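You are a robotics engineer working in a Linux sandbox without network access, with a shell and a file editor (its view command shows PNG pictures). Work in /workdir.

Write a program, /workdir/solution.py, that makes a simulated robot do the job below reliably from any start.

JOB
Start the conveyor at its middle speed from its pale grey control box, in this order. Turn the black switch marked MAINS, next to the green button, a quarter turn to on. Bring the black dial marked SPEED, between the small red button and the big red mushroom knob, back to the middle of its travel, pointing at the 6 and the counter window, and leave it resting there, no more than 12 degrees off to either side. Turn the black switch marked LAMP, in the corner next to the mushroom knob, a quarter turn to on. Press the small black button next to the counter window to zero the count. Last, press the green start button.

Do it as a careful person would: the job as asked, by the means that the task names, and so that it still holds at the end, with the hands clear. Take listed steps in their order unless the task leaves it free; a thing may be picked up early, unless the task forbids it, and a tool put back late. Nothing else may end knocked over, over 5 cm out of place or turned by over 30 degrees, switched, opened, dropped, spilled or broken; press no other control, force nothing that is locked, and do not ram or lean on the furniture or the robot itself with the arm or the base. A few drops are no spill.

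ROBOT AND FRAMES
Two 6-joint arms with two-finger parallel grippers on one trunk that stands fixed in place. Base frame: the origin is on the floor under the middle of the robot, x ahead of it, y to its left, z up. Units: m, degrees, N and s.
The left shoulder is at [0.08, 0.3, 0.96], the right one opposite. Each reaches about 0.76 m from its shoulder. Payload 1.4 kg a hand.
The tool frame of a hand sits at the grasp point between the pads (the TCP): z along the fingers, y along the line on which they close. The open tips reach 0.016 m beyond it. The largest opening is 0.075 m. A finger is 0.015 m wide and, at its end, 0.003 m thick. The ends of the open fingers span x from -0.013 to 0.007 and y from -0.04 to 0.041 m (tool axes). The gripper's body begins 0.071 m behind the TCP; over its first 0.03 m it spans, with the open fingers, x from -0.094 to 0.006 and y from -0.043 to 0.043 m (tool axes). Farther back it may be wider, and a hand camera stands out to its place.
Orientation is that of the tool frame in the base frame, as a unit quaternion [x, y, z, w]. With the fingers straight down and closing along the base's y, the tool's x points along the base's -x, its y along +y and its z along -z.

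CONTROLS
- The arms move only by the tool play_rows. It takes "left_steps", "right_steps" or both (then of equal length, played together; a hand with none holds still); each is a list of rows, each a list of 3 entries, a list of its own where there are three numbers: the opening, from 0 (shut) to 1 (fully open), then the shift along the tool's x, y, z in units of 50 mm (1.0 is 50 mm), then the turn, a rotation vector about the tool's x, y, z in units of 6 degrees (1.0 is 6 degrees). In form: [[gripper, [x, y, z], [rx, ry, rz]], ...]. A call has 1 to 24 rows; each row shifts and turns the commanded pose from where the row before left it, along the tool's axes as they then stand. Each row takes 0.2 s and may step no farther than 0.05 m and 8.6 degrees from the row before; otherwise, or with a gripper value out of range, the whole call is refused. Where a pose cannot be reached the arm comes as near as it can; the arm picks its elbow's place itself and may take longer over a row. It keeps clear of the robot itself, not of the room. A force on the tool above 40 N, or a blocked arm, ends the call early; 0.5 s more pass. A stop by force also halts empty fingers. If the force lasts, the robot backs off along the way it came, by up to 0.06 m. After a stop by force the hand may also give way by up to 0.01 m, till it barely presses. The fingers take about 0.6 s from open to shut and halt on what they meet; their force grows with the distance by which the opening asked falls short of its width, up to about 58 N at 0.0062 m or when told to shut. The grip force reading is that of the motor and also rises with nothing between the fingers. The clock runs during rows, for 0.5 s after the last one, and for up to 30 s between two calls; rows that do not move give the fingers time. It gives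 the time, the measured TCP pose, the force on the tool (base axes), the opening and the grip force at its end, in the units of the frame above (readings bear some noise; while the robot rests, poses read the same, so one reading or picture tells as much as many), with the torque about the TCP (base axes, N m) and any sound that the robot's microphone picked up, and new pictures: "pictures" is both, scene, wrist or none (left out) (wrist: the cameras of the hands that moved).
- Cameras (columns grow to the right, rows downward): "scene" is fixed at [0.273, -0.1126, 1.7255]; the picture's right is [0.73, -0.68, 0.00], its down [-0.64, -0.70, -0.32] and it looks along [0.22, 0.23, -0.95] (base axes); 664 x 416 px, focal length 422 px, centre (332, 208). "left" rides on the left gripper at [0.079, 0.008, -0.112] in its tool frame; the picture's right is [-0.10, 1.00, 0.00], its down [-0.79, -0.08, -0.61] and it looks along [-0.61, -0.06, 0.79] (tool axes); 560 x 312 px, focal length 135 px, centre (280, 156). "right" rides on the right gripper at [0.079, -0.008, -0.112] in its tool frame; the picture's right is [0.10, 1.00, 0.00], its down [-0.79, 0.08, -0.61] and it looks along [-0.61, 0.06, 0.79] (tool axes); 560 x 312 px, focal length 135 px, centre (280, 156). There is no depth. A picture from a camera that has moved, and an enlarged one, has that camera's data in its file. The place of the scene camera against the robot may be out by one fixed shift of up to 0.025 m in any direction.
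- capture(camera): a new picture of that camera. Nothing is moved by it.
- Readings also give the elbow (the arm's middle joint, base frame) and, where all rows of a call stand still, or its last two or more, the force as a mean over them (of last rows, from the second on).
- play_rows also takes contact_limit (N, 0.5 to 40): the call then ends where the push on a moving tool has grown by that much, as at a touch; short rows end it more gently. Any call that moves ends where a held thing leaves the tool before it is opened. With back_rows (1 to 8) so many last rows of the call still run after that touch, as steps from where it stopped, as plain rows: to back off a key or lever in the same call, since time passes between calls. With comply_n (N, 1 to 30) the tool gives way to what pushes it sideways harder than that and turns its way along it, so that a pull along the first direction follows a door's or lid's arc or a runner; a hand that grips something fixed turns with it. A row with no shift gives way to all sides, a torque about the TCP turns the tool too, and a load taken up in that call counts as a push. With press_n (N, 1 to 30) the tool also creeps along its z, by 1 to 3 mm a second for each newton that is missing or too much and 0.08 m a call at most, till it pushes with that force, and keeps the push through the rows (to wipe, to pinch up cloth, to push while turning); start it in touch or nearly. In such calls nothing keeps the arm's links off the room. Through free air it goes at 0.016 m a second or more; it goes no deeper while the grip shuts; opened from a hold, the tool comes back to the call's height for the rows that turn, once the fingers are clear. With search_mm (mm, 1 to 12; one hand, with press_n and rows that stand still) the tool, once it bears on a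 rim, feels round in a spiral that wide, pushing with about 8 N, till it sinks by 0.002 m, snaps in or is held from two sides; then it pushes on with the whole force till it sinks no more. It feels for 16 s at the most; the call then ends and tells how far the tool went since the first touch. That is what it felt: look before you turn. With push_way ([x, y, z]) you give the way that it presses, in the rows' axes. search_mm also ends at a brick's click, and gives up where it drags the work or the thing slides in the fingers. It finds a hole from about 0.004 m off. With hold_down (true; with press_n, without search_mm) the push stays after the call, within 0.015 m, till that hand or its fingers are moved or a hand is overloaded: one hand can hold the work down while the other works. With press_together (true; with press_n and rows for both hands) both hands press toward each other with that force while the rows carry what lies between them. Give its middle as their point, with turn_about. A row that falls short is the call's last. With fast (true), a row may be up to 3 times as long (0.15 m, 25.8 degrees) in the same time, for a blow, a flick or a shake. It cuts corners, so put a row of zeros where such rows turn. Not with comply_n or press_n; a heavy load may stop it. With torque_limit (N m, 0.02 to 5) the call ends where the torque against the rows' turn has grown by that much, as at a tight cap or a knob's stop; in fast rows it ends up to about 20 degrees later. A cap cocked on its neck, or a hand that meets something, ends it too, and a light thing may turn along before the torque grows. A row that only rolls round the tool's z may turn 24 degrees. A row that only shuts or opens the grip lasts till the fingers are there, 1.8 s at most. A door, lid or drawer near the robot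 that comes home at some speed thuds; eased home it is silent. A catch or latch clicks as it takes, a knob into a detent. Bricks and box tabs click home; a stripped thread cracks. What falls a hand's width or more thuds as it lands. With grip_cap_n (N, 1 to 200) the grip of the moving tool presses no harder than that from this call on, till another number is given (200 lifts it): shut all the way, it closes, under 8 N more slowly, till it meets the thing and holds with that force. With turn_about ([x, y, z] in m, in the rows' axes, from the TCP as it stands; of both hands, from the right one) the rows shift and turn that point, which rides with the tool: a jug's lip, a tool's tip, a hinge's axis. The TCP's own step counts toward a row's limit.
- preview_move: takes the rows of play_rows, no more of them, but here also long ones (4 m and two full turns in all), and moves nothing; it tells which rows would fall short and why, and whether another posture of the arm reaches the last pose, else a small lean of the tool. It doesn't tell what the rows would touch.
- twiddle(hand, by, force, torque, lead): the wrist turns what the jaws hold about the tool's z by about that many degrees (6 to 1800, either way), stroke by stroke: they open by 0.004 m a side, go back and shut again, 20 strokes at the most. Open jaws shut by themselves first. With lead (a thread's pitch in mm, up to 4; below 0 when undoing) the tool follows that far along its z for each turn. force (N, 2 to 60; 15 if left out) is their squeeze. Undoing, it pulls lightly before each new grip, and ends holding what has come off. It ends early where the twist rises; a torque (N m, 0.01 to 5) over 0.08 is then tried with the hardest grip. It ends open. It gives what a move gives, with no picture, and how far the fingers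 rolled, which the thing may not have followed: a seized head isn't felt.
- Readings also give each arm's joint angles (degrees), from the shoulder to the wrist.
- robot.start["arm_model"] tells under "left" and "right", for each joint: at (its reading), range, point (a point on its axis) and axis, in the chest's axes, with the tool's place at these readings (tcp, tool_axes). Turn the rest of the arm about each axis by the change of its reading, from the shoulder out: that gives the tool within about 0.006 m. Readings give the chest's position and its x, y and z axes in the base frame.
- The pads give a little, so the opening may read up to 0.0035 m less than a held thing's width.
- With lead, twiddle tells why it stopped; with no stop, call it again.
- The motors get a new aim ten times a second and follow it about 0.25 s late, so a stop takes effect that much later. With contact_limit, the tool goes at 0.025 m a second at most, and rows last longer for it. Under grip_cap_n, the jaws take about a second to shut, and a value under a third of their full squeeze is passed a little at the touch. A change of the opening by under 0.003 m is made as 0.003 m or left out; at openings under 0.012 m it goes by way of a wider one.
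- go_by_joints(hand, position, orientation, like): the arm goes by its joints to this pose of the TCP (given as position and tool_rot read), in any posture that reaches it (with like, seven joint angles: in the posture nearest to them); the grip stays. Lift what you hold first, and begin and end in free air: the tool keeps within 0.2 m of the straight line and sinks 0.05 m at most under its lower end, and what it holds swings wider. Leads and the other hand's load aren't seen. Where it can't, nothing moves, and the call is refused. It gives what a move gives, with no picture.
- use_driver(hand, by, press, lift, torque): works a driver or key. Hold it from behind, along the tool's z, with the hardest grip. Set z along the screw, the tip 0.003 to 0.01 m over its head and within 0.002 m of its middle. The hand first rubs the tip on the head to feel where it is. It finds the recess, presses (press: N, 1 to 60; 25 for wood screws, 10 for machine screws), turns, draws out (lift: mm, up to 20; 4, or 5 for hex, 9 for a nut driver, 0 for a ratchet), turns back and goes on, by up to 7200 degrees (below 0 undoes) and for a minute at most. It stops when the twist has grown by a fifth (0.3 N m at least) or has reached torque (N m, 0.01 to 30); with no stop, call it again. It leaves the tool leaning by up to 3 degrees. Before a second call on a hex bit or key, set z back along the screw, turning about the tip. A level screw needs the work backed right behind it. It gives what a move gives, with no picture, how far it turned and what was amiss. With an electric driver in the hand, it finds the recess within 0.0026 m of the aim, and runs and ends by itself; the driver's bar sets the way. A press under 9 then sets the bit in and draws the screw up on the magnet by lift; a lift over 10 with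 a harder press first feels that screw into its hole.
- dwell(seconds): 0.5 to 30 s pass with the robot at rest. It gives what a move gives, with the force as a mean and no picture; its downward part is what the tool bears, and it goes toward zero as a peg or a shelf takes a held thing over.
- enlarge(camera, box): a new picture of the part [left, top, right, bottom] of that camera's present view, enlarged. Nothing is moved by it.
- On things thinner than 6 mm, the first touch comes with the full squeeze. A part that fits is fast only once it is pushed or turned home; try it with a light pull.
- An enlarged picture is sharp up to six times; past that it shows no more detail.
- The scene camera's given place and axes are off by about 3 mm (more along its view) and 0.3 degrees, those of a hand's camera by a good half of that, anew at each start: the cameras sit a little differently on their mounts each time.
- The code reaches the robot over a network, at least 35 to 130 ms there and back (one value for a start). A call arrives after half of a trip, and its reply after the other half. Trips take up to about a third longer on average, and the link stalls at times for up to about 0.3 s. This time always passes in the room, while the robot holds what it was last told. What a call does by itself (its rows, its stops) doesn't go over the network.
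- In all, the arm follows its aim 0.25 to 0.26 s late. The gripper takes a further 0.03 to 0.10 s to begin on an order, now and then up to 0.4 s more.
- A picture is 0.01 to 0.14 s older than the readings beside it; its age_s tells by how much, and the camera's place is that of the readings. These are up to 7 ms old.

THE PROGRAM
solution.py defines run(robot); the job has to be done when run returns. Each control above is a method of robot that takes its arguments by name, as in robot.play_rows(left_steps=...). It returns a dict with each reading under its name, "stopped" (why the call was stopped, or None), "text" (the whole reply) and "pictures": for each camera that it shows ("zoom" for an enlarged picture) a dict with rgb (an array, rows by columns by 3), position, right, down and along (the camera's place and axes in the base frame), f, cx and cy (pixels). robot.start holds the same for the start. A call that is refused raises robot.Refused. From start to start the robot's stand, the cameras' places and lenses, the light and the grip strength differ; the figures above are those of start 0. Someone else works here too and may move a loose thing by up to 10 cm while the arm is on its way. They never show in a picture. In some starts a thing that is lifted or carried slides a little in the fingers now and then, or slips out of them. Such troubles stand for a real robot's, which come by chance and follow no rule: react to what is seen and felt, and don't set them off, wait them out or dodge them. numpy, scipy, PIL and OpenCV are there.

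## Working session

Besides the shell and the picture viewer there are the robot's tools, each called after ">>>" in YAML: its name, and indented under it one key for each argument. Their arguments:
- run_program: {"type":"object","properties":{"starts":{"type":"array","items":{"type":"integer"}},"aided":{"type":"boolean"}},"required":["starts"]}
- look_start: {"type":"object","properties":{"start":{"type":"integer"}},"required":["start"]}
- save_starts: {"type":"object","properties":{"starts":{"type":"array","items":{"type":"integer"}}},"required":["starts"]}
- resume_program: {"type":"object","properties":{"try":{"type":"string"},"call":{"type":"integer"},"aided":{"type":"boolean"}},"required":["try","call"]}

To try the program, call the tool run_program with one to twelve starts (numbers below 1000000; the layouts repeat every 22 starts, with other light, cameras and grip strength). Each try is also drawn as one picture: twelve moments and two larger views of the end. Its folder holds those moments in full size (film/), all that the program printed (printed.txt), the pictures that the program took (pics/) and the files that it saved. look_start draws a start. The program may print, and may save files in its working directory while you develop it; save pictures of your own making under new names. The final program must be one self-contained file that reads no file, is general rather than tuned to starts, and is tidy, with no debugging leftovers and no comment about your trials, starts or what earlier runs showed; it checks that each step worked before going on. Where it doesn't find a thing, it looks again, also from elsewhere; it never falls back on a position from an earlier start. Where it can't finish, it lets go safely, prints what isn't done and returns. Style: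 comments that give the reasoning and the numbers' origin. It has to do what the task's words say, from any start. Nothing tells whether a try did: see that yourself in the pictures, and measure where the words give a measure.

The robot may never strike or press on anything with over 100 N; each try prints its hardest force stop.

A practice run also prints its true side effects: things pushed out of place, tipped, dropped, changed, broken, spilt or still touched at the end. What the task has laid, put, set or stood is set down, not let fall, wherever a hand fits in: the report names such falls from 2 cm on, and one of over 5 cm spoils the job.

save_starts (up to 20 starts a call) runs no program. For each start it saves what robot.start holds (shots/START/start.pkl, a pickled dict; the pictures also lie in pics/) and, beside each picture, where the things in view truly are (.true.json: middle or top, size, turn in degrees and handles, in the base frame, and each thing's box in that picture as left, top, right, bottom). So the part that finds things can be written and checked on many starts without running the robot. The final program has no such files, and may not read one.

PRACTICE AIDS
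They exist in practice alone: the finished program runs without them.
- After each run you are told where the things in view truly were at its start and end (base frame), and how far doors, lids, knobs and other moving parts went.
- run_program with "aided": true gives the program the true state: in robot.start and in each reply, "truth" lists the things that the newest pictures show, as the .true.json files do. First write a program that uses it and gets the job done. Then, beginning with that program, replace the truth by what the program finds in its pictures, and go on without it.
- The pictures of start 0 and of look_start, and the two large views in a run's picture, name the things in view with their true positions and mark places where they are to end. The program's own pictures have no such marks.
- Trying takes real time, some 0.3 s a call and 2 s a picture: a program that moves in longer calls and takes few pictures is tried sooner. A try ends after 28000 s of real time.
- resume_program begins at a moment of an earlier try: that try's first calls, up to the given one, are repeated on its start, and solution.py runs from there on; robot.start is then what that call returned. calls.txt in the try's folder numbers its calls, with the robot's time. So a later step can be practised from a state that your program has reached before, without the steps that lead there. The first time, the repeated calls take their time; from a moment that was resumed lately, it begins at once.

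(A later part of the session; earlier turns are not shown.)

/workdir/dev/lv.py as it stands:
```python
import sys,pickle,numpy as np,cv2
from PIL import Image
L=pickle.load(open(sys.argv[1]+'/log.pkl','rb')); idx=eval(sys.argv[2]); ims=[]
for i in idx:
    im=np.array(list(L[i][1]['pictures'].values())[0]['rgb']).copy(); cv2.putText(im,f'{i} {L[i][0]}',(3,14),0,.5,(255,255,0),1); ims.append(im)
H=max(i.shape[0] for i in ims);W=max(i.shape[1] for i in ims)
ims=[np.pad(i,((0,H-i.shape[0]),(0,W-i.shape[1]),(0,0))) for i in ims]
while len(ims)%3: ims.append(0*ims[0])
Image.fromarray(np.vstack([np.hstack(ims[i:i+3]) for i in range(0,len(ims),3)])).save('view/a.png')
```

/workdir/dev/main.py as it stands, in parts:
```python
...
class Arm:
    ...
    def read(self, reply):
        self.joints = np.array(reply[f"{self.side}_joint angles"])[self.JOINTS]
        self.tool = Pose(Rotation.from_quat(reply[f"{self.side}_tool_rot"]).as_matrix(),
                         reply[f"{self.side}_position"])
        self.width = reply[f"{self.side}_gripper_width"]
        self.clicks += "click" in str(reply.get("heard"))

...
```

>>> run_program:
  starts: [0,1,3,5,8,9]

```text
start 0: the program ran to its end; ended at 107 s after 98 calls; force stops 0; side effects: none; picture: runs/010_start0/film.png
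truly, at the start (base frame, m): mains switch middle [0.612, 0.023, 0.805], turned to 0.0 degrees (shut 0.0, open 90.0); speed dial middle [0.612, 0.185, 0.805], turned to 90.0 degrees (shut -110.0, open 110.0); lamp switch middle [0.546, 0.265, 0.805], turned to 0.0 degrees (shut 0.0, open 90.0); zero button middle [0.549, 0.221, 0.8], slid to -0.0 (shut 0.0, open 0.004); start button middle [0.612, 0.083, 0.8], slid to -0.0 (shut 0.0, open 0.004); emergency stop knob middle [0.613, 0.251, 0.819], slid to 0.0 (shut 0.0, open 0.008); baseless vacuum jug middle [0.628, -0.378, 0.841], turned 150.0 degrees; stop button middle [0.612, 0.131, 0.8], slid to -0.0 (shut 0.0, open 0.004); jug lid middle [0.647, -0.389, 0.729], turned to 0.0 degrees (shut 0.0, open 70.0); based vacuum jug middle [0.671, -0.154, 0.841], turned 165.0 degrees; jug base middle [0.695, -0.16, 0.96], turned 165.0 degrees; jug lid middle [0.692, -0.159, 0.729], turned to 0.0 degrees (shut 0.0, open 70.0)
truly, at the end (base frame, m): mains switch middle [0.612, 0.023, 0.805], turned to 90.0 degrees (shut 0.0, open 90.0); speed dial middle [0.612, 0.185, 0.805], turned to 0.0 degrees (shut -110.0, open 110.0); lamp switch middle [0.546, 0.265, 0.805], turned to 90.0 degrees (shut 0.0, open 90.0); zero button middle [0.549, 0.221, 0.8], slid to -0.0 (shut 0.0, open 0.004); start button middle [0.612, 0.083, 0.8], slid to -0.0 (shut 0.0, open 0.004); emergency stop knob middle [0.613, 0.251, 0.819], slid to 0.0 (shut 0.0, open 0.008); baseless vacuum jug middle [0.628, -0.378, 0.841], turned 150.0 degrees; stop button middle [0.612, 0.131, 0.8], slid to -0.0 (shut 0.0, open 0.004); jug lid middle [0.647, -0.389, 0.729], turned to 0.0 degrees (shut 0.0, open 70.0); based vacuum jug middle [0.671, -0.154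, 0.841], turned 165.0 degrees; jug base middle [0.695, -0.16, 0.96], turned 165.0 degrees; jug lid middle [0.692, -0.159, 0.729], turned to 0.0 degrees (shut 0.0, open 70.0)
truly, parts that move: mains switch turns from 0 (shut) to 90 (open) degrees: 0 at the start, 0 to 90 on the way, 90 at the end; speed dial turns from -110 (shut) to 110 (open) degrees: 90 at the start, 0 to 90.1 on the way, 0 at the end; lamp switch turns from 0 (shut) to 90 (open) degrees: 0 at the start, 0 to 90 on the way, 90 at the end; zero button slides from 0 (shut) to 4 (open) mm: -0 at the start, -0 to 4 on the way, -0 at the end; start button slides from 0 (shut) to 4 (open) mm: -0 at the start, -0 to 4 on the way, -0 at the end; emergency stop knob slides from 0 (shut) to 8 (open) mm: 0 at the start, 0 to 0 on the way, 0 at the end; stop button slides from 0 (shut) to 4 (open) mm: -0 at the start, -0 to -0 on the way, -0 at the end; jug lid turns from 0 (shut) to 70 (open) degrees: 0 at the start, 0 to 0 on the way, 0 at the end
MAINS switch: reads 90 degrees
SPEED dial: reads -1 degrees
LAMP switch: reads 89 degrees
ZERO button: pressed
START button: pressed
cpu 5.3 calls 98

start 1: the program ran to its end; ended at 119 s after 106 calls; force stops 0; side effects: none; picture: runs/010_start1/film.png
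truly, at the start (base frame, m): mains switch middle [0.562, -0.027, 0.805], turned to 0.0 degrees (shut 0.0, open 90.0); speed dial middle [0.562, 0.135, 0.805], turned to 90.0 degrees (shut -110.0, open 110.0); lamp switch middle [0.496, 0.215, 0.805], turned to 0.0 degrees (shut 0.0, open 90.0); zero button middle [0.499, 0.171, 0.8], slid to -0.0 (shut 0.0, open 0.004); start button middle [0.562, 0.033, 0.8], slid to -0.0 (shut 0.0, open 0.004); emergency stop knob middle [0.564, 0.201, 0.819], slid to 0.0 (shut 0.0, open 0.008); baseless vacuum jug middle [0.578, -0.428, 0.841], turned 150.0 degrees; based vacuum jug middle [0.621, -0.204, 0.841], turned 165.0 degrees; jug base middle [0.645, -0.21, 0.96], turned 165.0 degrees; jug lid middle [0.597, -0.439, 0.729], turned to 0.0 degrees (shut 0.0, open 70.0); stop button middle [0.562, 0.081, 0.8], slid to -0.0 (shut 0.0, open 0.004); jug lid middle [0.642, -0.209, 0.729], turned to 0.0 degrees (shut 0.0, open 70.0)
truly, at the end (base frame, m): mains switch middle [0.562, -0.027, 0.805], turned to 90.0 degrees (shut 0.0, open 90.0); speed dial middle [0.562, 0.135, 0.805], turned to 0.1 degrees (shut -110.0, open 110.0); lamp switch middle [0.496, 0.215, 0.805], turned to 90.0 degrees (shut 0.0, open 90.0); zero button middle [0.499, 0.171, 0.8], slid to -0.0 (shut 0.0, open 0.004); start button middle [0.562, 0.033, 0.8], slid to -0.0 (shut 0.0, open 0.004); emergency stop knob middle [0.564, 0.201, 0.819], slid to 0.0 (shut 0.0, open 0.008); baseless vacuum jug middle [0.578, -0.428, 0.841], turned 150.0 degrees; based vacuum jug middle [0.621, -0.204, 0.841], turned 165.0 degrees; jug base middle [0.645, -0.21, 0.96], turned 165.0 degrees; jug lid middle [0.597, -0.439, 0.729], turned to 0.0 degrees (shut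 0.0, open 70.0); stop button middle [0.562, 0.081, 0.8], slid to -0.0 (shut 0.0, open 0.004); jug lid middle [0.642, -0.209, 0.729], turned to 0.0 degrees (shut 0.0, open 70.0)
truly, parts that move: mains switch turns from 0 (shut) to 90 (open) degrees: 0 at the start, 0 to 90 on the way, 90 at the end; speed dial turns from -110 (shut) to 110 (open) degrees: 90 at the start, 0.1 to 90.8 on the way, 0.1 at the end; lamp switch turns from 0 (shut) to 90 (open) degrees: 0 at the start, 0 to 90 on the way, 90 at the end; zero button slides from 0 (shut) to 4 (open) mm: -0 at the start, -0 to 4 on the way, -0 at the end; start button slides from 0 (shut) to 4 (open) mm: -0 at the start, -0 to 4 on the way, -0 at the end; emergency stop knob slides from 0 (shut) to 8 (open) mm: 0 at the start, 0 to 0 on the way, 0 at the end; jug lid turns from 0 (shut) to 70 (open) degrees: 0 at the start, 0 to 0 on the way, 0 at the end; stop button slides from 0 (shut) to 4 (open) mm: -0 at the start, -0 to -0 on the way, -0 at the end
MAINS switch: reads 89 degrees
SPEED dial: reads 0 degrees
LAMP switch: reads 90 degrees
ZERO button: pressed
START button: pressed
cpu 5.7 calls 106

start 3: the program ran to its end; ended at 106 s after 99 calls; force stops 0; side effects: none; picture: runs/010_start3/film.png
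truly, at the start (base frame, m): mains switch middle [0.612, 0.023, 0.805], turned to 0.0 degrees (shut 0.0, open 90.0); speed dial middle [0.612, 0.185, 0.805], turned to 90.0 degrees (shut -110.0, open 110.0); lamp switch middle [0.546, 0.265, 0.805], turned to 0.0 degrees (shut 0.0, open 90.0); zero button middle [0.549, 0.221, 0.8], slid to -0.0 (shut 0.0, open 0.004); start button middle [0.612, 0.083, 0.8], slid to -0.0 (shut 0.0, open 0.004); emergency stop knob middle [0.613, 0.251, 0.819], slid to 0.0 (shut 0.0, open 0.008); baseless vacuum jug middle [0.628, -0.378, 0.841], turned 150.0 degrees; stop button middle [0.612, 0.131, 0.8], slid to -0.0 (shut 0.0, open 0.004); jug lid middle [0.647, -0.389, 0.729], turned to 0.0 degrees (shut 0.0, open 70.0); based vacuum jug middle [0.671, -0.154, 0.841], turned 165.0 degrees; jug base middle [0.695, -0.16, 0.96], turned 165.0 degrees; jug lid middle [0.692, -0.159, 0.729], turned to 0.0 degrees (shut 0.0, open 70.0)
truly, at the end (base frame, m): mains switch middle [0.612, 0.023, 0.805], turned to 90.0 degrees (shut 0.0, open 90.0); speed dial middle [0.612, 0.185, 0.805], turned to -0.8 degrees (shut -110.0, open 110.0); lamp switch middle [0.546, 0.265, 0.805], turned to 90.0 degrees (shut 0.0, open 90.0); zero button middle [0.549, 0.221, 0.8], slid to -0.0 (shut 0.0, open 0.004); start button middle [0.612, 0.083, 0.8], slid to -0.0 (shut 0.0, open 0.004); emergency stop knob middle [0.613, 0.251, 0.819], slid to 0.0 (shut 0.0, open 0.008); baseless vacuum jug middle [0.628, -0.378, 0.841], turned 150.0 degrees; stop button middle [0.612, 0.131, 0.8], slid to -0.0 (shut 0.0, open 0.004); jug lid middle [0.647, -0.389, 0.729], turned to 0.0 degrees (shut 0.0, open 70.0); based vacuum jug middle [0.671,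 -0.154, 0.841], turned 165.0 degrees; jug base middle [0.695, -0.16, 0.96], turned 165.0 degrees; jug lid middle [0.692, -0.159, 0.729], turned to 0.0 degrees (shut 0.0, open 70.0)
truly, parts that move: mains switch turns from 0 (shut) to 90 (open) degrees: 0 at the start, 0 to 90 on the way, 90 at the end; speed dial turns from -110 (shut) to 110 (open) degrees: 90 at the start, -0.8 to 90.4 on the way, -0.8 at the end; lamp switch turns from 0 (shut) to 90 (open) degrees: 0 at the start, 0 to 90 on the way, 90 at the end; zero button slides from 0 (shut) to 4 (open) mm: -0 at the start, -0 to 4 on the way, -0 at the end; start button slides from 0 (shut) to 4 (open) mm: -0 at the start, -0 to 4 on the way, -0 at the end; emergency stop knob slides from 0 (shut) to 8 (open) mm: 0 at the start, 0 to 0 on the way, 0 at the end; stop button slides from 0 (shut) to 4 (open) mm: -0 at the start, -0 to -0 on the way, -0 at the end; jug lid turns from 0 (shut) to 70 (open) degrees: 0 at the start, 0 to 0 on the way, 0 at the end
MAINS switch: reads 90 degrees
SPEED dial: reads -1 degrees
LAMP switch: reads 89 degrees
ZERO button: pressed
START button: pressed
cpu 5.7 calls 99

start 5: the program ran to its end; ended at 134 s after 110 calls; force stops 0; side effects: none; picture: runs/010_start5/film.png
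truly, at the start (base frame, m): mains switch middle [0.612, -0.027, 0.805], turned to 0.0 degrees (shut 0.0, open 90.0); speed dial middle [0.612, 0.135, 0.805], turned to 90.0 degrees (shut -110.0, open 110.0); lamp switch middle [0.546, 0.215, 0.805], turned to 0.0 degrees (shut 0.0, open 90.0); zero button middle [0.549, 0.171, 0.8], slid to -0.0 (shut 0.0, open 0.004); start button middle [0.612, 0.033, 0.8], slid to -0.0 (shut 0.0, open 0.004); emergency stop knob middle [0.614, 0.201, 0.819], slid to 0.0 (shut 0.0, open 0.008); baseless vacuum jug middle [0.628, -0.428, 0.841], turned 150.0 degrees; based vacuum jug middle [0.671, -0.204, 0.841], turned 165.0 degrees; stop button middle [0.612, 0.081, 0.8], slid to -0.0 (shut 0.0, open 0.004); jug base middle [0.695, -0.21, 0.96], turned 165.0 degrees; jug lid middle [0.647, -0.439, 0.729], turned to 0.0 degrees (shut 0.0, open 70.0); jug lid middle [0.692, -0.209, 0.729], turned to 0.0 degrees (shut 0.0, open 70.0)
truly, at the end (base frame, m): mains switch middle [0.612, -0.027, 0.805], turned to 90.0 degrees (shut 0.0, open 90.0); speed dial middle [0.612, 0.135, 0.805], turned to 0.7 degrees (shut -110.0, open 110.0); lamp switch middle [0.546, 0.215, 0.805], turned to 90.0 degrees (shut 0.0, open 90.0); zero button middle [0.549, 0.171, 0.8], slid to -0.0 (shut 0.0, open 0.004); start button middle [0.612, 0.033, 0.8], slid to -0.0 (shut 0.0, open 0.004); emergency stop knob middle [0.614, 0.201, 0.819], slid to 0.0 (shut 0.0, open 0.008); baseless vacuum jug middle [0.628, -0.428, 0.841], turned 150.0 degrees; based vacuum jug middle [0.671, -0.204, 0.841], turned 165.0 degrees; stop button middle [0.612, 0.081, 0.8], slid to -0.0 (shut 0.0, open 0.004); jug base middle [0.695, -0.21, 0.96], turned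 165.0 degrees; jug lid middle [0.647, -0.439, 0.729], turned to 0.0 degrees (shut 0.0, open 70.0); jug lid middle [0.692, -0.209, 0.729], turned to 0.0 degrees (shut 0.0, open 70.0)
truly, parts that move: mains switch turns from 0 (shut) to 90 (open) degrees: 0 at the start, 0 to 90 on the way, 90 at the end; speed dial turns from -110 (shut) to 110 (open) degrees: 90 at the start, 0.6 to 90 on the way, 0.7 at the end; lamp switch turns from 0 (shut) to 90 (open) degrees: 0 at the start, 0 to 90 on the way, 90 at the end; zero button slides from 0 (shut) to 4 (open) mm: -0 at the start, -0 to 4 on the way, -0 at the end; start button slides from 0 (shut) to 4 (open) mm: -0 at the start, -0 to 4 on the way, -0 at the end; emergency stop knob slides from 0 (shut) to 8 (open) mm: 0 at the start, 0 to 0 on the way, 0 at the end; stop button slides from 0 (shut) to 4 (open) mm: -0 at the start, -0 to -0 on the way, -0 at the end; jug lid turns from 0 (shut) to 70 (open) degrees: 0 at the start, 0 to 0 on the way, 0 at the end
MAINS switch: reads 90 degrees
SPEED dial: reads 1 degrees
LAMP switch: reads 90 degrees
ZERO button: pressed
START button: pressed
cpu 5.7 calls 110

start 8: the program ran to its end; ended at 107 s after 98 calls; force stops 0; side effects: none; picture: runs/010_start8/film.png
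truly, at the start (base frame, m): mains switch middle [0.612, -0.027, 0.805], turned to 0.0 degrees (shut 0.0, open 90.0); speed dial middle [0.612, 0.135, 0.805], turned to 90.0 degrees (shut -110.0, open 110.0); lamp switch middle [0.546, 0.215, 0.805], turned to 0.0 degrees (shut 0.0, open 90.0); zero button middle [0.549, 0.171, 0.8], slid to -0.0 (shut 0.0, open 0.004); start button middle [0.612, 0.033, 0.8], slid to -0.0 (shut 0.0, open 0.004); emergency stop knob middle [0.614, 0.201, 0.819], slid to 0.0 (shut 0.0, open 0.008); baseless vacuum jug middle [0.628, -0.428, 0.841], turned 150.0 degrees; based vacuum jug middle [0.671, -0.204, 0.841], turned 165.0 degrees; stop button middle [0.612, 0.081, 0.8], slid to -0.0 (shut 0.0, open 0.004); jug base middle [0.695, -0.21, 0.96], turned 165.0 degrees; jug lid middle [0.647, -0.439, 0.729], turned to 0.0 degrees (shut 0.0, open 70.0); jug lid middle [0.692, -0.209, 0.729], turned to 0.0 degrees (shut 0.0, open 70.0)
truly, at the end (base frame, m): mains switch middle [0.612, -0.027, 0.805], turned to 90.0 degrees (shut 0.0, open 90.0); speed dial middle [0.612, 0.135, 0.805], turned to 0.9 degrees (shut -110.0, open 110.0); lamp switch middle [0.546, 0.215, 0.805], turned to 90.0 degrees (shut 0.0, open 90.0); zero button middle [0.549, 0.171, 0.8], slid to -0.0 (shut 0.0, open 0.004); start button middle [0.612, 0.033, 0.8], slid to -0.0 (shut 0.0, open 0.004); emergency stop knob middle [0.614, 0.201, 0.819], slid to 0.0 (shut 0.0, open 0.008); baseless vacuum jug middle [0.628, -0.428, 0.841], turned 150.0 degrees; based vacuum jug middle [0.671, -0.204, 0.841], turned 165.0 degrees; jug base middle [0.695, -0.21, 0.96], turned 165.0 degrees; stop button middle [0.612, 0.081, 0.8], slid to -0.0 (shut 0.0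, open 0.004); jug lid middle [0.647, -0.439, 0.729], turned to 0.0 degrees (shut 0.0, open 70.0); jug lid middle [0.692, -0.209, 0.729], turned to 0.0 degrees (shut 0.0, open 70.0)
truly, parts that move: mains switch turns from 0 (shut) to 90 (open) degrees: 0 at the start, 0 to 90 on the way, 90 at the end; speed dial turns from -110 (shut) to 110 (open) degrees: 90 at the start, 0.7 to 91.5 on the way, 0.9 at the end; lamp switch turns from 0 (shut) to 90 (open) degrees: 0 at the start, 0 to 90 on the way, 90 at the end; zero button slides from 0 (shut) to 4 (open) mm: -0 at the start, -0 to 4 on the way, -0 at the end; start button slides from 0 (shut) to 4 (open) mm: -0 at the start, -0 to 4 on the way, -0 at the end; emergency stop knob slides from 0 (shut) to 8 (open) mm: 0 at the start, 0 to 0 on the way, 0 at the end; stop button slides from 0 (shut) to 4 (open) mm: -0 at the start, -0 to -0 on the way, -0 at the end; jug lid turns from 0 (shut) to 70 (open) degrees: 0 at the start, 0 to 0 on the way, 0 at the end
MAINS switch: reads 90 degrees
SPEED dial: reads 1 degrees
LAMP switch: reads 89 degrees
ZERO button: pressed
START button: pressed
cpu 5.6 calls 98

start 9: the program ran to its end; ended at 105 s after 97 calls; force stops 0; side effects: none; picture: runs/010_start9/film.png
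truly, at the start (base frame, m): mains switch middle [0.612, 0.023, 0.805], turned to 0.0 degrees (shut 0.0, open 90.0); speed dial middle [0.612, 0.185, 0.805], turned to 90.0 degrees (shut -110.0, open 110.0); lamp switch middle [0.546, 0.265, 0.805], turned to 0.0 degrees (shut 0.0, open 90.0); zero button middle [0.549, 0.221, 0.8], slid to -0.0 (shut 0.0, open 0.004); start button middle [0.612, 0.083, 0.8], slid to -0.0 (shut 0.0, open 0.004); emergency stop knob middle [0.613, 0.251, 0.819], slid to 0.0 (shut 0.0, open 0.008); baseless vacuum jug middle [0.628, -0.378, 0.841], turned 150.0 degrees; stop button middle [0.612, 0.131, 0.8], slid to -0.0 (shut 0.0, open 0.004); jug lid middle [0.647, -0.389, 0.729], turned to 0.0 degrees (shut 0.0, open 70.0); based vacuum jug middle [0.671, -0.154, 0.841], turned 165.0 degrees; jug base middle [0.695, -0.16, 0.96], turned 165.0 degrees; jug lid middle [0.692, -0.159, 0.729], turned to 0.0 degrees (shut 0.0, open 70.0)
truly, at the end (base frame, m): mains switch middle [0.612, 0.023, 0.805], turned to 90.0 degrees (shut 0.0, open 90.0); speed dial middle [0.612, 0.185, 0.805], turned to 0.8 degrees (shut -110.0, open 110.0); lamp switch middle [0.546, 0.265, 0.805], turned to 89.8 degrees (shut 0.0, open 90.0); zero button middle [0.549, 0.221, 0.8], slid to -0.0 (shut 0.0, open 0.004); start button middle [0.612, 0.083, 0.8], slid to -0.0 (shut 0.0, open 0.004); emergency stop knob middle [0.613, 0.251, 0.819], slid to 0.0 (shut 0.0, open 0.008); baseless vacuum jug middle [0.628, -0.378, 0.841], turned 150.0 degrees; stop button middle [0.612, 0.131, 0.8], slid to -0.0 (shut 0.0, open 0.004); jug lid middle [0.647, -0.389, 0.729], turned to 0.0 degrees (shut 0.0, open 70.0); based vacuum jug middle [0.671, -0.154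, 0.841], turned 165.0 degrees; jug base middle [0.695, -0.16, 0.96], turned 165.0 degrees; jug lid middle [0.692, -0.159, 0.729], turned to 0.0 degrees (shut 0.0, open 70.0)
truly, parts that move: mains switch turns from 0 (shut) to 90 (open) degrees: 0 at the start, 0 to 90 on the way, 90 at the end; speed dial turns from -110 (shut) to 110 (open) degrees: 90 at the start, 0.8 to 90.8 on the way, 0.8 at the end; lamp switch turns from 0 (shut) to 90 (open) degrees: 0 at the start, 0 to 90 on the way, 89.8 at the end; zero button slides from 0 (shut) to 4 (open) mm: -0 at the start, -0 to 4 on the way, -0 at the end; start button slides from 0 (shut) to 4 (open) mm: -0 at the start, -0 to 4 on the way, -0 at the end; emergency stop knob slides from 0 (shut) to 8 (open) mm: 0 at the start, 0 to 0 on the way, 0 at the end; stop button slides from 0 (shut) to 4 (open) mm: -0 at the start, -0 to -0 on the way, -0 at the end; jug lid turns from 0 (shut) to 70 (open) degrees: 0 at the start, 0 to 0 on the way, 0 at the end
MAINS switch: reads 90 degrees
SPEED dial: reads 0 degrees
LAMP switch: reads 90 degrees
ZERO button: pressed
START button: pressed
cpu 5.5 calls 97
```

```bash
cd /workdir && cat > dev/sum.py <<'EOF'
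import sys,re
for d in sys.argv[1:]:
    L=open(d+'/log.txt').read().split('\n'); print('==',d)
    for i,l in enumerate(L):
        if l.startswith(('measure_mount','descend','roll','read_knob')) or 'RAISED' in l or l.startswith('locate_box None') or l.startswith('pointer_angle None'): print('  ',l[:130].replace("'wanted', ",'').replace("'got', ",'-> '))
        elif l.startswith('push'): print('  ',L[i-1],l, 'F',re.search(r'F=\S+ \S+ \S+',[x for x in L[:i] if ' rows=' in x][-1]).group())
        elif ' rows=' in l and 'stop=None' not in l: print('  ',l[:200])
        elif ' rows=1 ' in l and L[i-1].startswith(('descend','hand_on_box')) and 'w=0.0 ' not in l and float(re.search(r'ff=(\S+)',l).group(1))>5: print('     pinch',re.search(r'w=\S+ ff=\S+',l).group(),[x for x in L[i:] if x.startswith('hand_on')][0])
EOF
python dev/sum.py runs/010_start*
```

```text
== runs/010_start0
   measure_mount (True, [3.83, -0.83, -5.42])
   read_knob ('MAINS switch', -1.0)
   descend ([3.0, -0.6], 1.0, 14.5, -> [2.8, -0.0, 16.1])
     pinch w=0.0107 ff=26.8 hand_on_box ([3.7, 0.0, 15.1], 0.6)
   roll (-94.6, True)
   read_knob ('MAINS switch', 90.0)
   read_knob ('SPEED dial', 90.0)
   descend ([1.5, 161.3], -90.0, 16.1, -> [1.8, 160.8, 18.1])
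     pinch w=0.0122 ff=20.9 hand_on_box ([1.0, 160.7, 13.3], -89.9)
   roll (89.9, True)
   read_knob ('SPEED dial', -1.0)
   read_knob ('LAMP switch', 1.0)
   descend ([-65.0, 241.8], -1.0, 13.2, -> [-66.1, 241.7, 12.8])
     pinch w=0.0092 ff=17.0 hand_on_box ([-66.2, 241.9, 12.6], -0.9)
   roll (-93.1, True)
   read_knob ('LAMP switch', 89.0)
   descend ([-60.6, 197.6], -8.4, 20.0, -> [-58.3, 196.8, 22.5])
   hand_on_box ([-62.0, 197.6, 8.4], -8.1) push ('ZERO button', True) F F=[0.8, 0.6, 6.7]
   descend ([2.0, 59.2], -20.0, 20.0, -> [3.7, 57.3, 25.0])
   hand_on_box ([1.2, 58.0, 9.8], -20.2) push ('START button', True) F F=[-9.9, 4.6, 5.6]
== runs/010_start1
   measure_mount (True, [3.65, 2.16, -4.55])
   read_knob ('MAINS switch', -1.0)
   descend ([2.8, -0.9], 1.0, 15.2, -> [2.8, 0.7, 18.3])
     pinch w=0.0121 ff=18.6 hand_on_box ([3.9, 0.7, 14.1], 0.7)
   roll (-94.7, True)
   read_knob ('MAINS switch', 89.0)
   read_knob ('SPEED dial', 90.0)
   descend ([1.2, 161.1], -90.0, 15.4, -> [1.4, 160.3, 15.2])
     pinch w=0.0117 ff=21.5 hand_on_box ([2.5, 160.3, 13.5], -90.3)
   roll (90.3, True)
     pinch w=0.0094 ff=22.6 hand_on_box ([-64.2, 240.8, 57.7], -0.3)
   roll (1.8, True)
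   read_knob ('SPEED dial', 0.0)
   read_knob ('LAMP switch', 0.0)
   descend ([-65.4, 241.6], 0.0, 13.3, -> [-65.3, 242.7, 13.1])
     pinch w=0.009 ff=20.3 hand_on_box ([-66.7, 241.7, 10.9], 0.2)
   roll (-94.2, True)
   read_knob ('LAMP switch', 90.0)
   descend ([-60.6, 197.5], -12.0, 20.0, -> [-57.2, 197.7, 23.9])
   hand_on_box ([-61.6, 198.8, 8.7], -11.8) push ('ZERO button', True) F F=[-8.2, 1.4, 6.2]
   descend ([2.0, 59.1], -24.3, 20.0, -> [3.6, 59.4, 25.3])
   hand_on_box ([1.1, 61.3, 9.9], -24.1) push ('START button', True) F F=[-8.9, 3.6, 6.2]
== runs/010_start3
   measure_mount (True, [0.37, -0.38, -1.66])
   read_knob ('MAINS switch', 0.0)
   descend ([3.0, -0.5], 0.0, 14.3, -> [5.6, 0.6, 16.5])
     pinch w=0.0105 ff=20.3 hand_on_box ([5.7, 0.4, 15.4], -0.1)
   roll (-93.9, True)
   read_knob ('MAINS switch', 90.0)
   read_knob ('SPEED dial', 90.0)
   descend ([1.4, 161.3], -90.0, 15.9, -> [4.3, 160.3, 21.8])
     pinch w=0.012 ff=20.2 hand_on_box ([0.5, 160.4, 13.0], -90.1)
   roll (90.1, True)
   read_knob ('SPEED dial', -1.0)
   read_knob ('LAMP switch', -1.0)
   descend ([-65.1, 241.9], 1.0, 13.3, -> [-62.7, 240.6, 15.4])
     pinch w=0.0095 ff=18.7 hand_on_box ([-63.9, 242.3, 11.8], 1.0)
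   roll (-95.0, True)
   read_knob ('LAMP switch', 89.0)
   descend ([-60.6, 197.6], -9.9, 20.0, -> [-57.9, 197.3, 21.4])
   hand_on_box ([-61.2, 198.1, 7.8], -9.7) push ('ZERO button', True) F F=[-1.1, 0.7, 7.5]
   descend ([2.0, 59.2], -21.4, 20.0, -> [0.7, 57.5, 18.2])
   hand_on_box ([2.0, 56.5, 9.4], -21.9) push ('START button', True) F F=[-0.6, 0.0, 6.5]
== runs/010_start5
   measure_mount (False, [0.0, 0.0, 0.0])
   measure_mount (False, [0.0, 0.0, 0.0])
   measure_mount (False, [0.0, 0.0, 0.0])
   read_knob ('MAINS switch', -1.0)
   descend ([3.3, -0.8], 1.0, 15.4, -> [4.1, -1.3, 16.9])
     pinch w=0.0122 ff=16.3 hand_on_box ([5.2, 0.4, 15.5], 0.4)
   roll (-94.4, True)
   read_knob ('MAINS switch', 90.0)
   read_knob ('SPEED dial', 89.0)
   descend ([1.6, 160.7], -89.0, 16.2, -> [2.6, 160.4, 17.8])
     pinch w=0.0128 ff=17.5 hand_on_box ([1.1, 160.0, 16.2], -89.2)
   roll (89.2, True)
   read_knob ('SPEED dial', 1.0)
   read_knob ('LAMP switch', 1.0)
   descend ([-65.0, 241.6], -1.0, 13.1, -> [-65.2, 243.2, 12.7])
     pinch w=0.009 ff=25.4 hand_on_box ([-64.9, 241.6, 13.0], -0.7)
   roll (-93.3, True)
   read_knob ('LAMP switch', 90.0)
   descend ([-60.7, 197.4], -14.6, 20.0, -> [-58.7, 196.3, 23.0])
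   hand_on_box ([-61.2, 197.4, 10.8], -14.5) push ('ZERO button', True) F F=[-8.5, 1.5, 5.2]
   descend ([1.8, 59.1], -25.4, 20.0, -> [2.4, 58.7, 25.3])
   hand_on_box ([4.9, 56.8, 11.9], -25.9) push ('START button', True) F F=[8.6, -4.4, 6.7]
== runs/010_start8
   measure_mount (True, [3.42, 1.1, -1.48])
   read_knob ('MAINS switch', -1.0)
   descend ([3.3, -0.9], 1.0, 15.5, -> [3.4, -1.8, 20.9])
     pinch w=0.0124 ff=18.4 hand_on_box ([4.9, -0.1, 14.7], 0.6)
   roll (-94.6, True)
   read_knob ('MAINS switch', 90.0)
   read_knob ('SPEED dial', 91.0)
   descend ([1.6, 160.7], -91.0, 16.3, -> [3.3, 160.3, 16.6])
     pinch w=0.0124 ff=17.2 hand_on_box ([1.1, 160.5, 14.4], -91.2)
   roll (91.2, True)
   read_knob ('SPEED dial', 1.0)
   read_knob ('LAMP switch', -2.0)
   descend ([-64.9, 241.6], 2.0, 13.2, -> [-66.8, 243.1, 13.6])
     pinch w=0.0092 ff=23.6 hand_on_box ([-65.0, 241.3, 12.4], 0.9)
   roll (-94.9, True)
   read_knob ('LAMP switch', 89.0)
   descend ([-60.6, 197.5], -12.9, 20.0, -> [-58.3, 198.2, 23.2])
   hand_on_box ([-61.2, 199.0, 8.6], -12.5) push ('ZERO button', True) F F=[-8.3, 2.1, 5.5]
   descend ([1.9, 59.2], -23.7, 20.0, -> [2.1, 58.3, 20.8])
   hand_on_box ([3.7, 57.8, 10.1], -23.9) push ('START button', True) F F=[3.4, -1.6, 4.5]
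== runs/010_start9
   measure_mount (True, [5.27, -0.98, -4.99])
   read_knob ('MAINS switch', 0.0)
   descend ([2.9, -0.7], 0.0, 14.9, -> [3.3, -1.7, 14.5])
     pinch w=0.0113 ff=19.8 hand_on_box ([3.6, -0.3, 13.0], -0.0)
   roll (-94.0, True)
   read_knob ('MAINS switch', 90.0)
   read_knob ('SPEED dial', 90.0)
   descend ([1.3, 161.0], -90.0, 15.7, -> [3.9, 160.8, 17.2])
     pinch w=0.0112 ff=23.1 hand_on_box ([0.9, 160.5, 16.0], -90.2)
   roll (90.2, True)
   read_knob ('SPEED dial', 0.0)
   read_knob ('LAMP switch', 1.0)
   descend ([-65.2, 241.6], -1.0, 13.2, -> [-62.8, 242.4, 15.8])
     pinch w=0.0093 ff=26.0 hand_on_box ([-63.1, 241.3, 11.0], -0.6)
   roll (-93.4, True)
   read_knob ('LAMP switch', 90.0)
   descend ([-60.6, 197.6], -9.3, 20.0, -> [-58.8, 197.5, 21.9])
   hand_on_box ([-60.0, 198.5, 8.9], -9.0) push ('ZERO button', True) F F=[-8.1, 1.5, 3.4]
   descend ([2.0, 59.3], -21.2, 20.0, -> [4.7, 58.9, 23.3])
   hand_on_box ([5.1, 58.4, 9.5], -20.7) push ('START button', True) F F=[-10.9, 4.5, 4.3]
```

```bash
cd /workdir && grep -n -E "fingertip|measure|enlarge" runs/010_start5/log.txt | head -30 | cut -c1-160; for s in 0 1 3 8 9; do grep fingertip runs/010_start$s/log.txt; done; python dev/lv.py runs/010_start5 "[3,5,9,11,15,17]"
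```

```text
1:   #0 enlarge {'camera': 'scene', 'box': [355, 185, 448, 363]} heard=None
8:   #3 enlarge {'camera': 'left', 'box': [229, 119, 326, 157]} heard=None
10:   #5 enlarge {'camera': 'left', 'box': [229, 119, 326, 157]} heard=None
11:fingertip_pixel (array([154.34090909, 134.        ]), array([ 84.36006758, 169.13455252]))
12:fingertip_pixel (array([490.7804878, 128.       ]), array([490.82442655, 133.97896838]))
13:fingertip_pixel (array([286.3253012, 145.       ]), array([285.58095978, 151.63931122]))
14:measure_mount (False, [0.0, 0.0, 0.0])
15:   #6 enlarge {'camera': 'left', 'box': [112, 9, 448, 198]} heard=None
22:   #9 enlarge {'camera': 'left', 'box': [229, 119, 326, 157]} heard=None
24:   #11 enlarge {'camera': 'left', 'box': [229, 119, 326, 157]} heard=None
25:fingertip_pixel (array([ 72.625, 184.   ]), array([ 85.6892441 , 169.36466228]))
26:fingertip_pixel (array([490.6, 128. ]), array([491.74509128, 134.76401229]))
27:fingertip_pixel (array([286.44366197, 146.        ]), array([284.19853062, 151.38136772]))
28:measure_mount (False, [0.0, 0.0, 0.0])
29:   #12 enlarge {'camera': 'left', 'box': [112, 9, 448, 198]} heard=None
36:   #15 enlarge {'camera': 'left', 'box': [229, 119, 326, 157]} heard=None
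38:   #17 enlarge {'camera': 'left', 'box': [229, 119, 326, 157]} heard=None
39:fingertip_pixel (array([ 77.34782609, 161.        ]), array([ 86.31045183, 170.41136834]))
40:fingertip_pixel (array([488.75581395, 128.        ]), array([489.97455061, 135.94257672]))
41:fingertip_pixel (array([286.65346535, 145.        ]), array([285.08342439, 153.12839736]))
42:measure_mount (False, [0.0, 0.0, 0.0])
43:   #18 enlarge {'camera': 'left', 'box': [112, 9, 448, 198]} heard=None
49:   #20 enlarge {'camera': 'left', 'box': [112, 9, 448, 198]} heard=None
54:   #21 enlarge {'camera': 'left', 'box': [234, 96, 282, 124]} heard=None
59:   #24 enlarge {'camera': 'left', 'box': [112, 9, 448, 198]} heard=None
66:   #26 enlarge {'camera': 'left', 'box': [112, 9, 448, 198]} heard=None
73:   #28 enlarge {'camera': 'left', 'box': [112, 9, 448, 198]} heard=None
80:   #30 enlarge {'camera': 'left', 'box': [112, 9, 448, 198]} heard=None
87:   #32 enlarge {'camera': 'left', 'box': [112, 9, 448, 198]} heard=None
95:   #34 enlarge {'camera': 'left', 'box': [112, 9, 448, 198]} heard=None
fingertip_pixel (array([ 70.21052632, 166.        ]), array([ 85.66737939, 167.75853211]))
fingertip_pixel (array([496.40229885, 129.        ]), array([493.08087471, 131.58027909]))
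fingertip_pixel (array([280., 147.]), array([286.6950435 , 151.39842997]))
fingertip_pixel (array([ 87.6091954, 164.       ]), array([ 88.05938793, 169.07884897]))
fingertip_pixel (array([513.89534884, 127.        ]), array([496.96152129, 133.47418524]))
fingertip_pixel (array([300.39, 145.  ]), array([287.91168802, 151.17460619]))
fingertip_pixel (array([ 84.86956522, 174.        ]), array([ 90.01947339, 170.9116457 ]))
fingertip_pixel (array([493.95698925, 139.        ]), array([494.95236   , 135.73060941]))
fingertip_pixel (array([288.27884615, 157.        ]), array([288.74595759, 154.67835086]))
fingertip_pixel (array([ 85.29213483, 154.        ]), array([ 85.53194126, 165.59387391]))
fingertip_pixel (array([501.13157895, 118.        ]), array([492.01242886, 132.1337398 ]))
fingertip_pixel (array([290.75824176, 136.        ]), array([286.68284605, 147.73752288]))
fingertip_pixel (array([ 74.10714286, 157.        ]), array([ 92.16606009, 167.09647659]))
fingertip_pixel (array([500.58823529, 120.        ]), array([498.42303951, 132.14274148]))
fingertip_pixel (array([283.80952381, 139.        ]), array([291.60648859, 149.54099859]))
```

View /workdir/view/a.png

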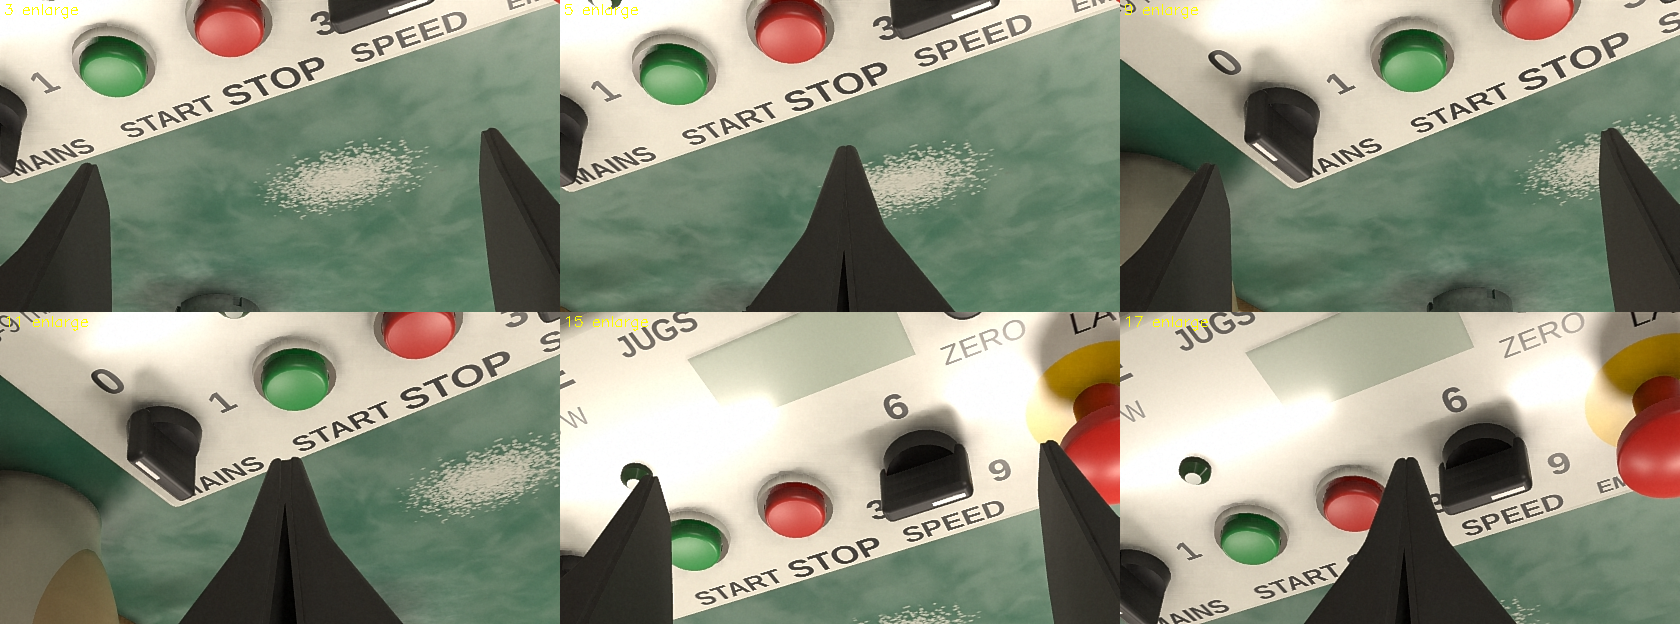

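```bash
cd /workdir && for d in runs/009_start2 runs/010_start*; do echo $d; grep "^locate_box" $d/log.txt | sed -n '1,2p;6p;12p;18p;24p'; grep "^fit_box" $d/log.txt | awk 'NR%3==0' | tr '\n' ' ' | sed 's/fit_box //g; s/agree=/\//g; s/ \//\//g; s/ doubt=/:/g; s/n=//g'; echo; done
```

```text
runs/009_start2
locate_box ([619.3, -30.9, 806.7], [-0.2, -0.2, -0.1])
locate_box ([612.0, -28.7, 791.0], [0.1, 1.0, -0.3])
locate_box ([617.0, -27.6, 793.5], [0.2, 0.9, -0.1])
locate_box ([611.4, -29.6, 791.0], [-0.1, 1.0, -0.3])
locate_box ([615.3, -27.7, 792.4], [-0.1, 1.2, -0.1])
locate_box ([615.0, -25.8, 790.6], [0.1, 1.3, 0.1])
18/18:1.18 15/15:0.59 10/10:0.54 9/9:0.56 9/9:0.49 8/8:0.44 7/7:0.46 10/10:0.57 15/15:0.42 12/12:0.43 9/9:0.42 7/7:0.44 15/15:0.38 13/13:0.40 11/11:0.40 8/8:0.42 8/8:0.40 12/12:0.29 15/15:0.37 13/12:0.66 12/12:0.70 12/12:0.67 10/10:0.62 9/9:0.74 12/12:0.77 16/16:0.47 12/12:0.52 12/12:0.51 12/12:0.51 14/14:0.26 12/12:0.25 13/13:0.19 11/11:0.21 13/13:0.38 
runs/010_start0
locate_box ([606.9, 20.3, 806.7], [-0.2, -0.1, -0.1])
locate_box ([608.8, 16.1, 797.0], [-1.2, -0.0, -2.1])
locate_box ([615.4, 23.2, 795.9], [-0.8, 0.1, -2.0])
locate_box ([607.9, 16.4, 796.4], [-1.0, 0.1, -2.0])
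locate_box ([608.9, 18.8, 799.3], [-1.4, -0.1, -1.6])
locate_box ([609.3, 21.0, 797.2], [-1.4, 0.1, -1.6])
18/18:1.35 16/16:0.61 9/9:0.79 9/9:0.50 9/9:0.53 9/9:0.52 9/9:0.51 9/9:0.41 10/10:0.40 11/11:0.54 14/14:0.45 12/12:0.45 9/9:0.44 9/9:0.36 9/9:0.34 9/9:0.33 15/15:0.38 12/12:0.68 12/12:0.71 11/11:0.70 8/8:0.79 8/8:0.79 10/10:0.90 13/13:0.62 14/14:0.48 14/14:0.46 11/11:0.51 15/15:0.26 12/12:0.25 12/12:0.24 13/13:0.21 12/12:0.45 
runs/010_start1
locate_box ([566.3, -26.5, 806.9], [0.0, -0.1, 0.0])
locate_box ([552.2, -21.4, 782.8], [2.4, 2.5, -3.8])
locate_box ([570.5, -18.0, 788.8], [3.8, 2.0, -2.8])
locate_box ([557.1, -21.3, 784.1], [2.3, 2.1, -3.4])
locate_box ([554.9, -21.1, 783.8], [2.6, 2.7, -3.7])
locate_box ([544.7, -28.2, 783.2], [1.5, 3.1, -4.1])
18/18:0.84 16/15:0.60 12/12:0.52 9/9:0.56 9/9:0.54 9/9:0.51 9/9:0.51 11/11:0.37 11/11:0.37 11/11:0.36 10/10:0.63 15/15:0.45 9/9:0.50 9/9:0.44 9/9:0.36 9/9:0.35 12/12:0.31 17/17:0.38 12/12:0.73 13/13:0.72 12/12:0.71 9/9:0.75 9/9:0.75 13/13:0.78 13/13:0.57 11/11:0.73 11/11:0.71 10/10:0.56 14/14:0.29 14/14:0.24 13/13:0.24 13/13:0.23 14/14:0.19 14/14:0.38 
runs/010_start3
locate_box ([609.2, 17.5, 800.1], [-0.2, -0.1, -0.3])
locate_box ([615.3, 15.7, 802.3], [-2.2, -0.9, -0.4])
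locate_box ([616.0, 20.3, 799.1], [-2.2, -0.6, -0.6])
locate_box ([612.4, 16.8, 801.3], [-2.1, -0.8, -0.6])
locate_box ([614.7, 18.0, 802.6], [-2.0, -1.0, -0.7])
locate_box ([614.1, 17.0, 802.2], [-2.1, -0.9, 0.1])
18/18:0.99 16/16:0.59 10/10:0.59 10/10:0.48 9/9:0.54 10/10:0.48 10/10:0.47 10/10:0.40 10/10:0.40 11/11:0.50 13/13:0.47 12/12:0.45 9/9:0.44 9/9:0.38 9/9:0.36 9/9:0.35 11/11:0.32 15/15:0.38 13/13:0.68 12/12:0.72 11/11:0.70 9/9:0.74 8/8:0.76 11/11:0.82 14/14:0.58 13/13:0.50 13/13:0.48 10/10:0.55 15/15:0.27 14/14:0.24 13/13:0.22 13/13:0.21 15/15:0.32 
runs/010_start5
locate_box ([610.1, -28.0, 797.6], [-0.1, 0.2, -0.4])
locate_box ([617.2, -31.9, 795.4], [-0.2, -1.0, -0.5])
locate_box ([618.2, -31.5, 798.6], [-0.5, -1.0, -0.4])
locate_box ([616.3, -32.1, 797.5], [-0.6, -1.2, -0.2])
locate_box ([615.8, -31.2, 795.4], [-0.4, -0.9, -0.5])
locate_box ([615.4, -27.0, 792.8], [-0.0, -0.8, -0.4])
18/18:1.30 15/15:0.57 16/16:0.54 13/13:0.76 11/11:0.51 9/9:0.56 10/10:0.43 10/10:0.42 9/9:0.48 10/10:0.40 10/10:0.39 10/10:0.56 14/14:0.44 13/13:0.40 9/9:0.44 9/9:0.37 10/10:0.35 11/11:0.32 16/16:0.36 13/13:0.67 13/13:0.70 12/12:0.69 9/9:0.75 9/9:0.75 12/12:0.82 13/13:0.57 13/13:0.52 12/12:0.52 11/11:0.55 14/14:0.27 14/14:0.23 12/12:0.23 13/13:0.19 14/14:0.35 
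runs/010_start8
locate_box ([609.3, -22.7, 806.3], [0.0, -0.0, -0.4])
locate_box ([613.0, -31.7, 795.4], [0.6, -1.4, -2.5])
locate_box ([618.2, -27.3, 799.5], [0.9, -1.4, -1.6])
locate_box ([610.4, -35.0, 794.9], [0.6, -1.7, -2.4])
locate_box ([611.0, -31.5, 795.6], [0.4, -1.4, -2.3])
locate_box ([610.8, -29.8, 794.5], [0.4, -1.1, -2.3])
18/18:0.97 16/15:0.61 10/10:0.58 9/9:0.54 9/9:0.53 9/9:0.45 11/11:0.39 11/11:0.39 10/10:0.41 10/10:0.56 15/15:0.42 13/13:0.40 9/9:0.42 8/8:0.37 9/9:0.35 12/12:0.30 16/16:0.37 13/13:0.67 12/12:0.71 12/12:0.68 9/9:0.75 9/9:0.74 13/12:0.79 13/13:0.57 13/13:0.50 12/12:0.52 12/12:0.50 14/14:0.27 13/13:0.24 12/12:0.23 13/13:0.20 14/14:0.36 
runs/010_start9
locate_box ([614.7, 27.1, 806.1], [-0.0, -0.2, 0.4])
locate_box ([621.4, 18.6, 798.6], [0.7, -2.8, -0.2])
locate_box ([616.0, 15.5, 803.0], [-0.3, -2.7, 0.5])
locate_box ([614.0, 12.8, 796.9], [0.7, -2.8, -0.3])
locate_box ([616.8, 23.0, 790.4], [1.5, -2.3, -0.3])
locate_box ([617.1, 20.8, 793.0], [1.2, -2.4, -0.3])
17/17:1.29 16/16:0.61 10/10:0.62 9/9:0.56 9/9:0.52 11/11:0.37 11/11:0.36 10/10:0.61 14/14:0.47 12/12:0.43 9/9:0.44 8/8:0.38 9/9:0.34 11/11:0.32 16/16:0.38 12/12:0.68 14/14:0.70 12/12:0.71 9/9:0.75 9/9:0.75 9/9:0.75 12/12:0.73 14/14:0.58 11/11:0.72 12/12:0.61 12/12:0.49 14/14:0.29 14/14:0.24 14/14:0.23 14/14:0.22 13/13:0.21 14/14:0.37 
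```

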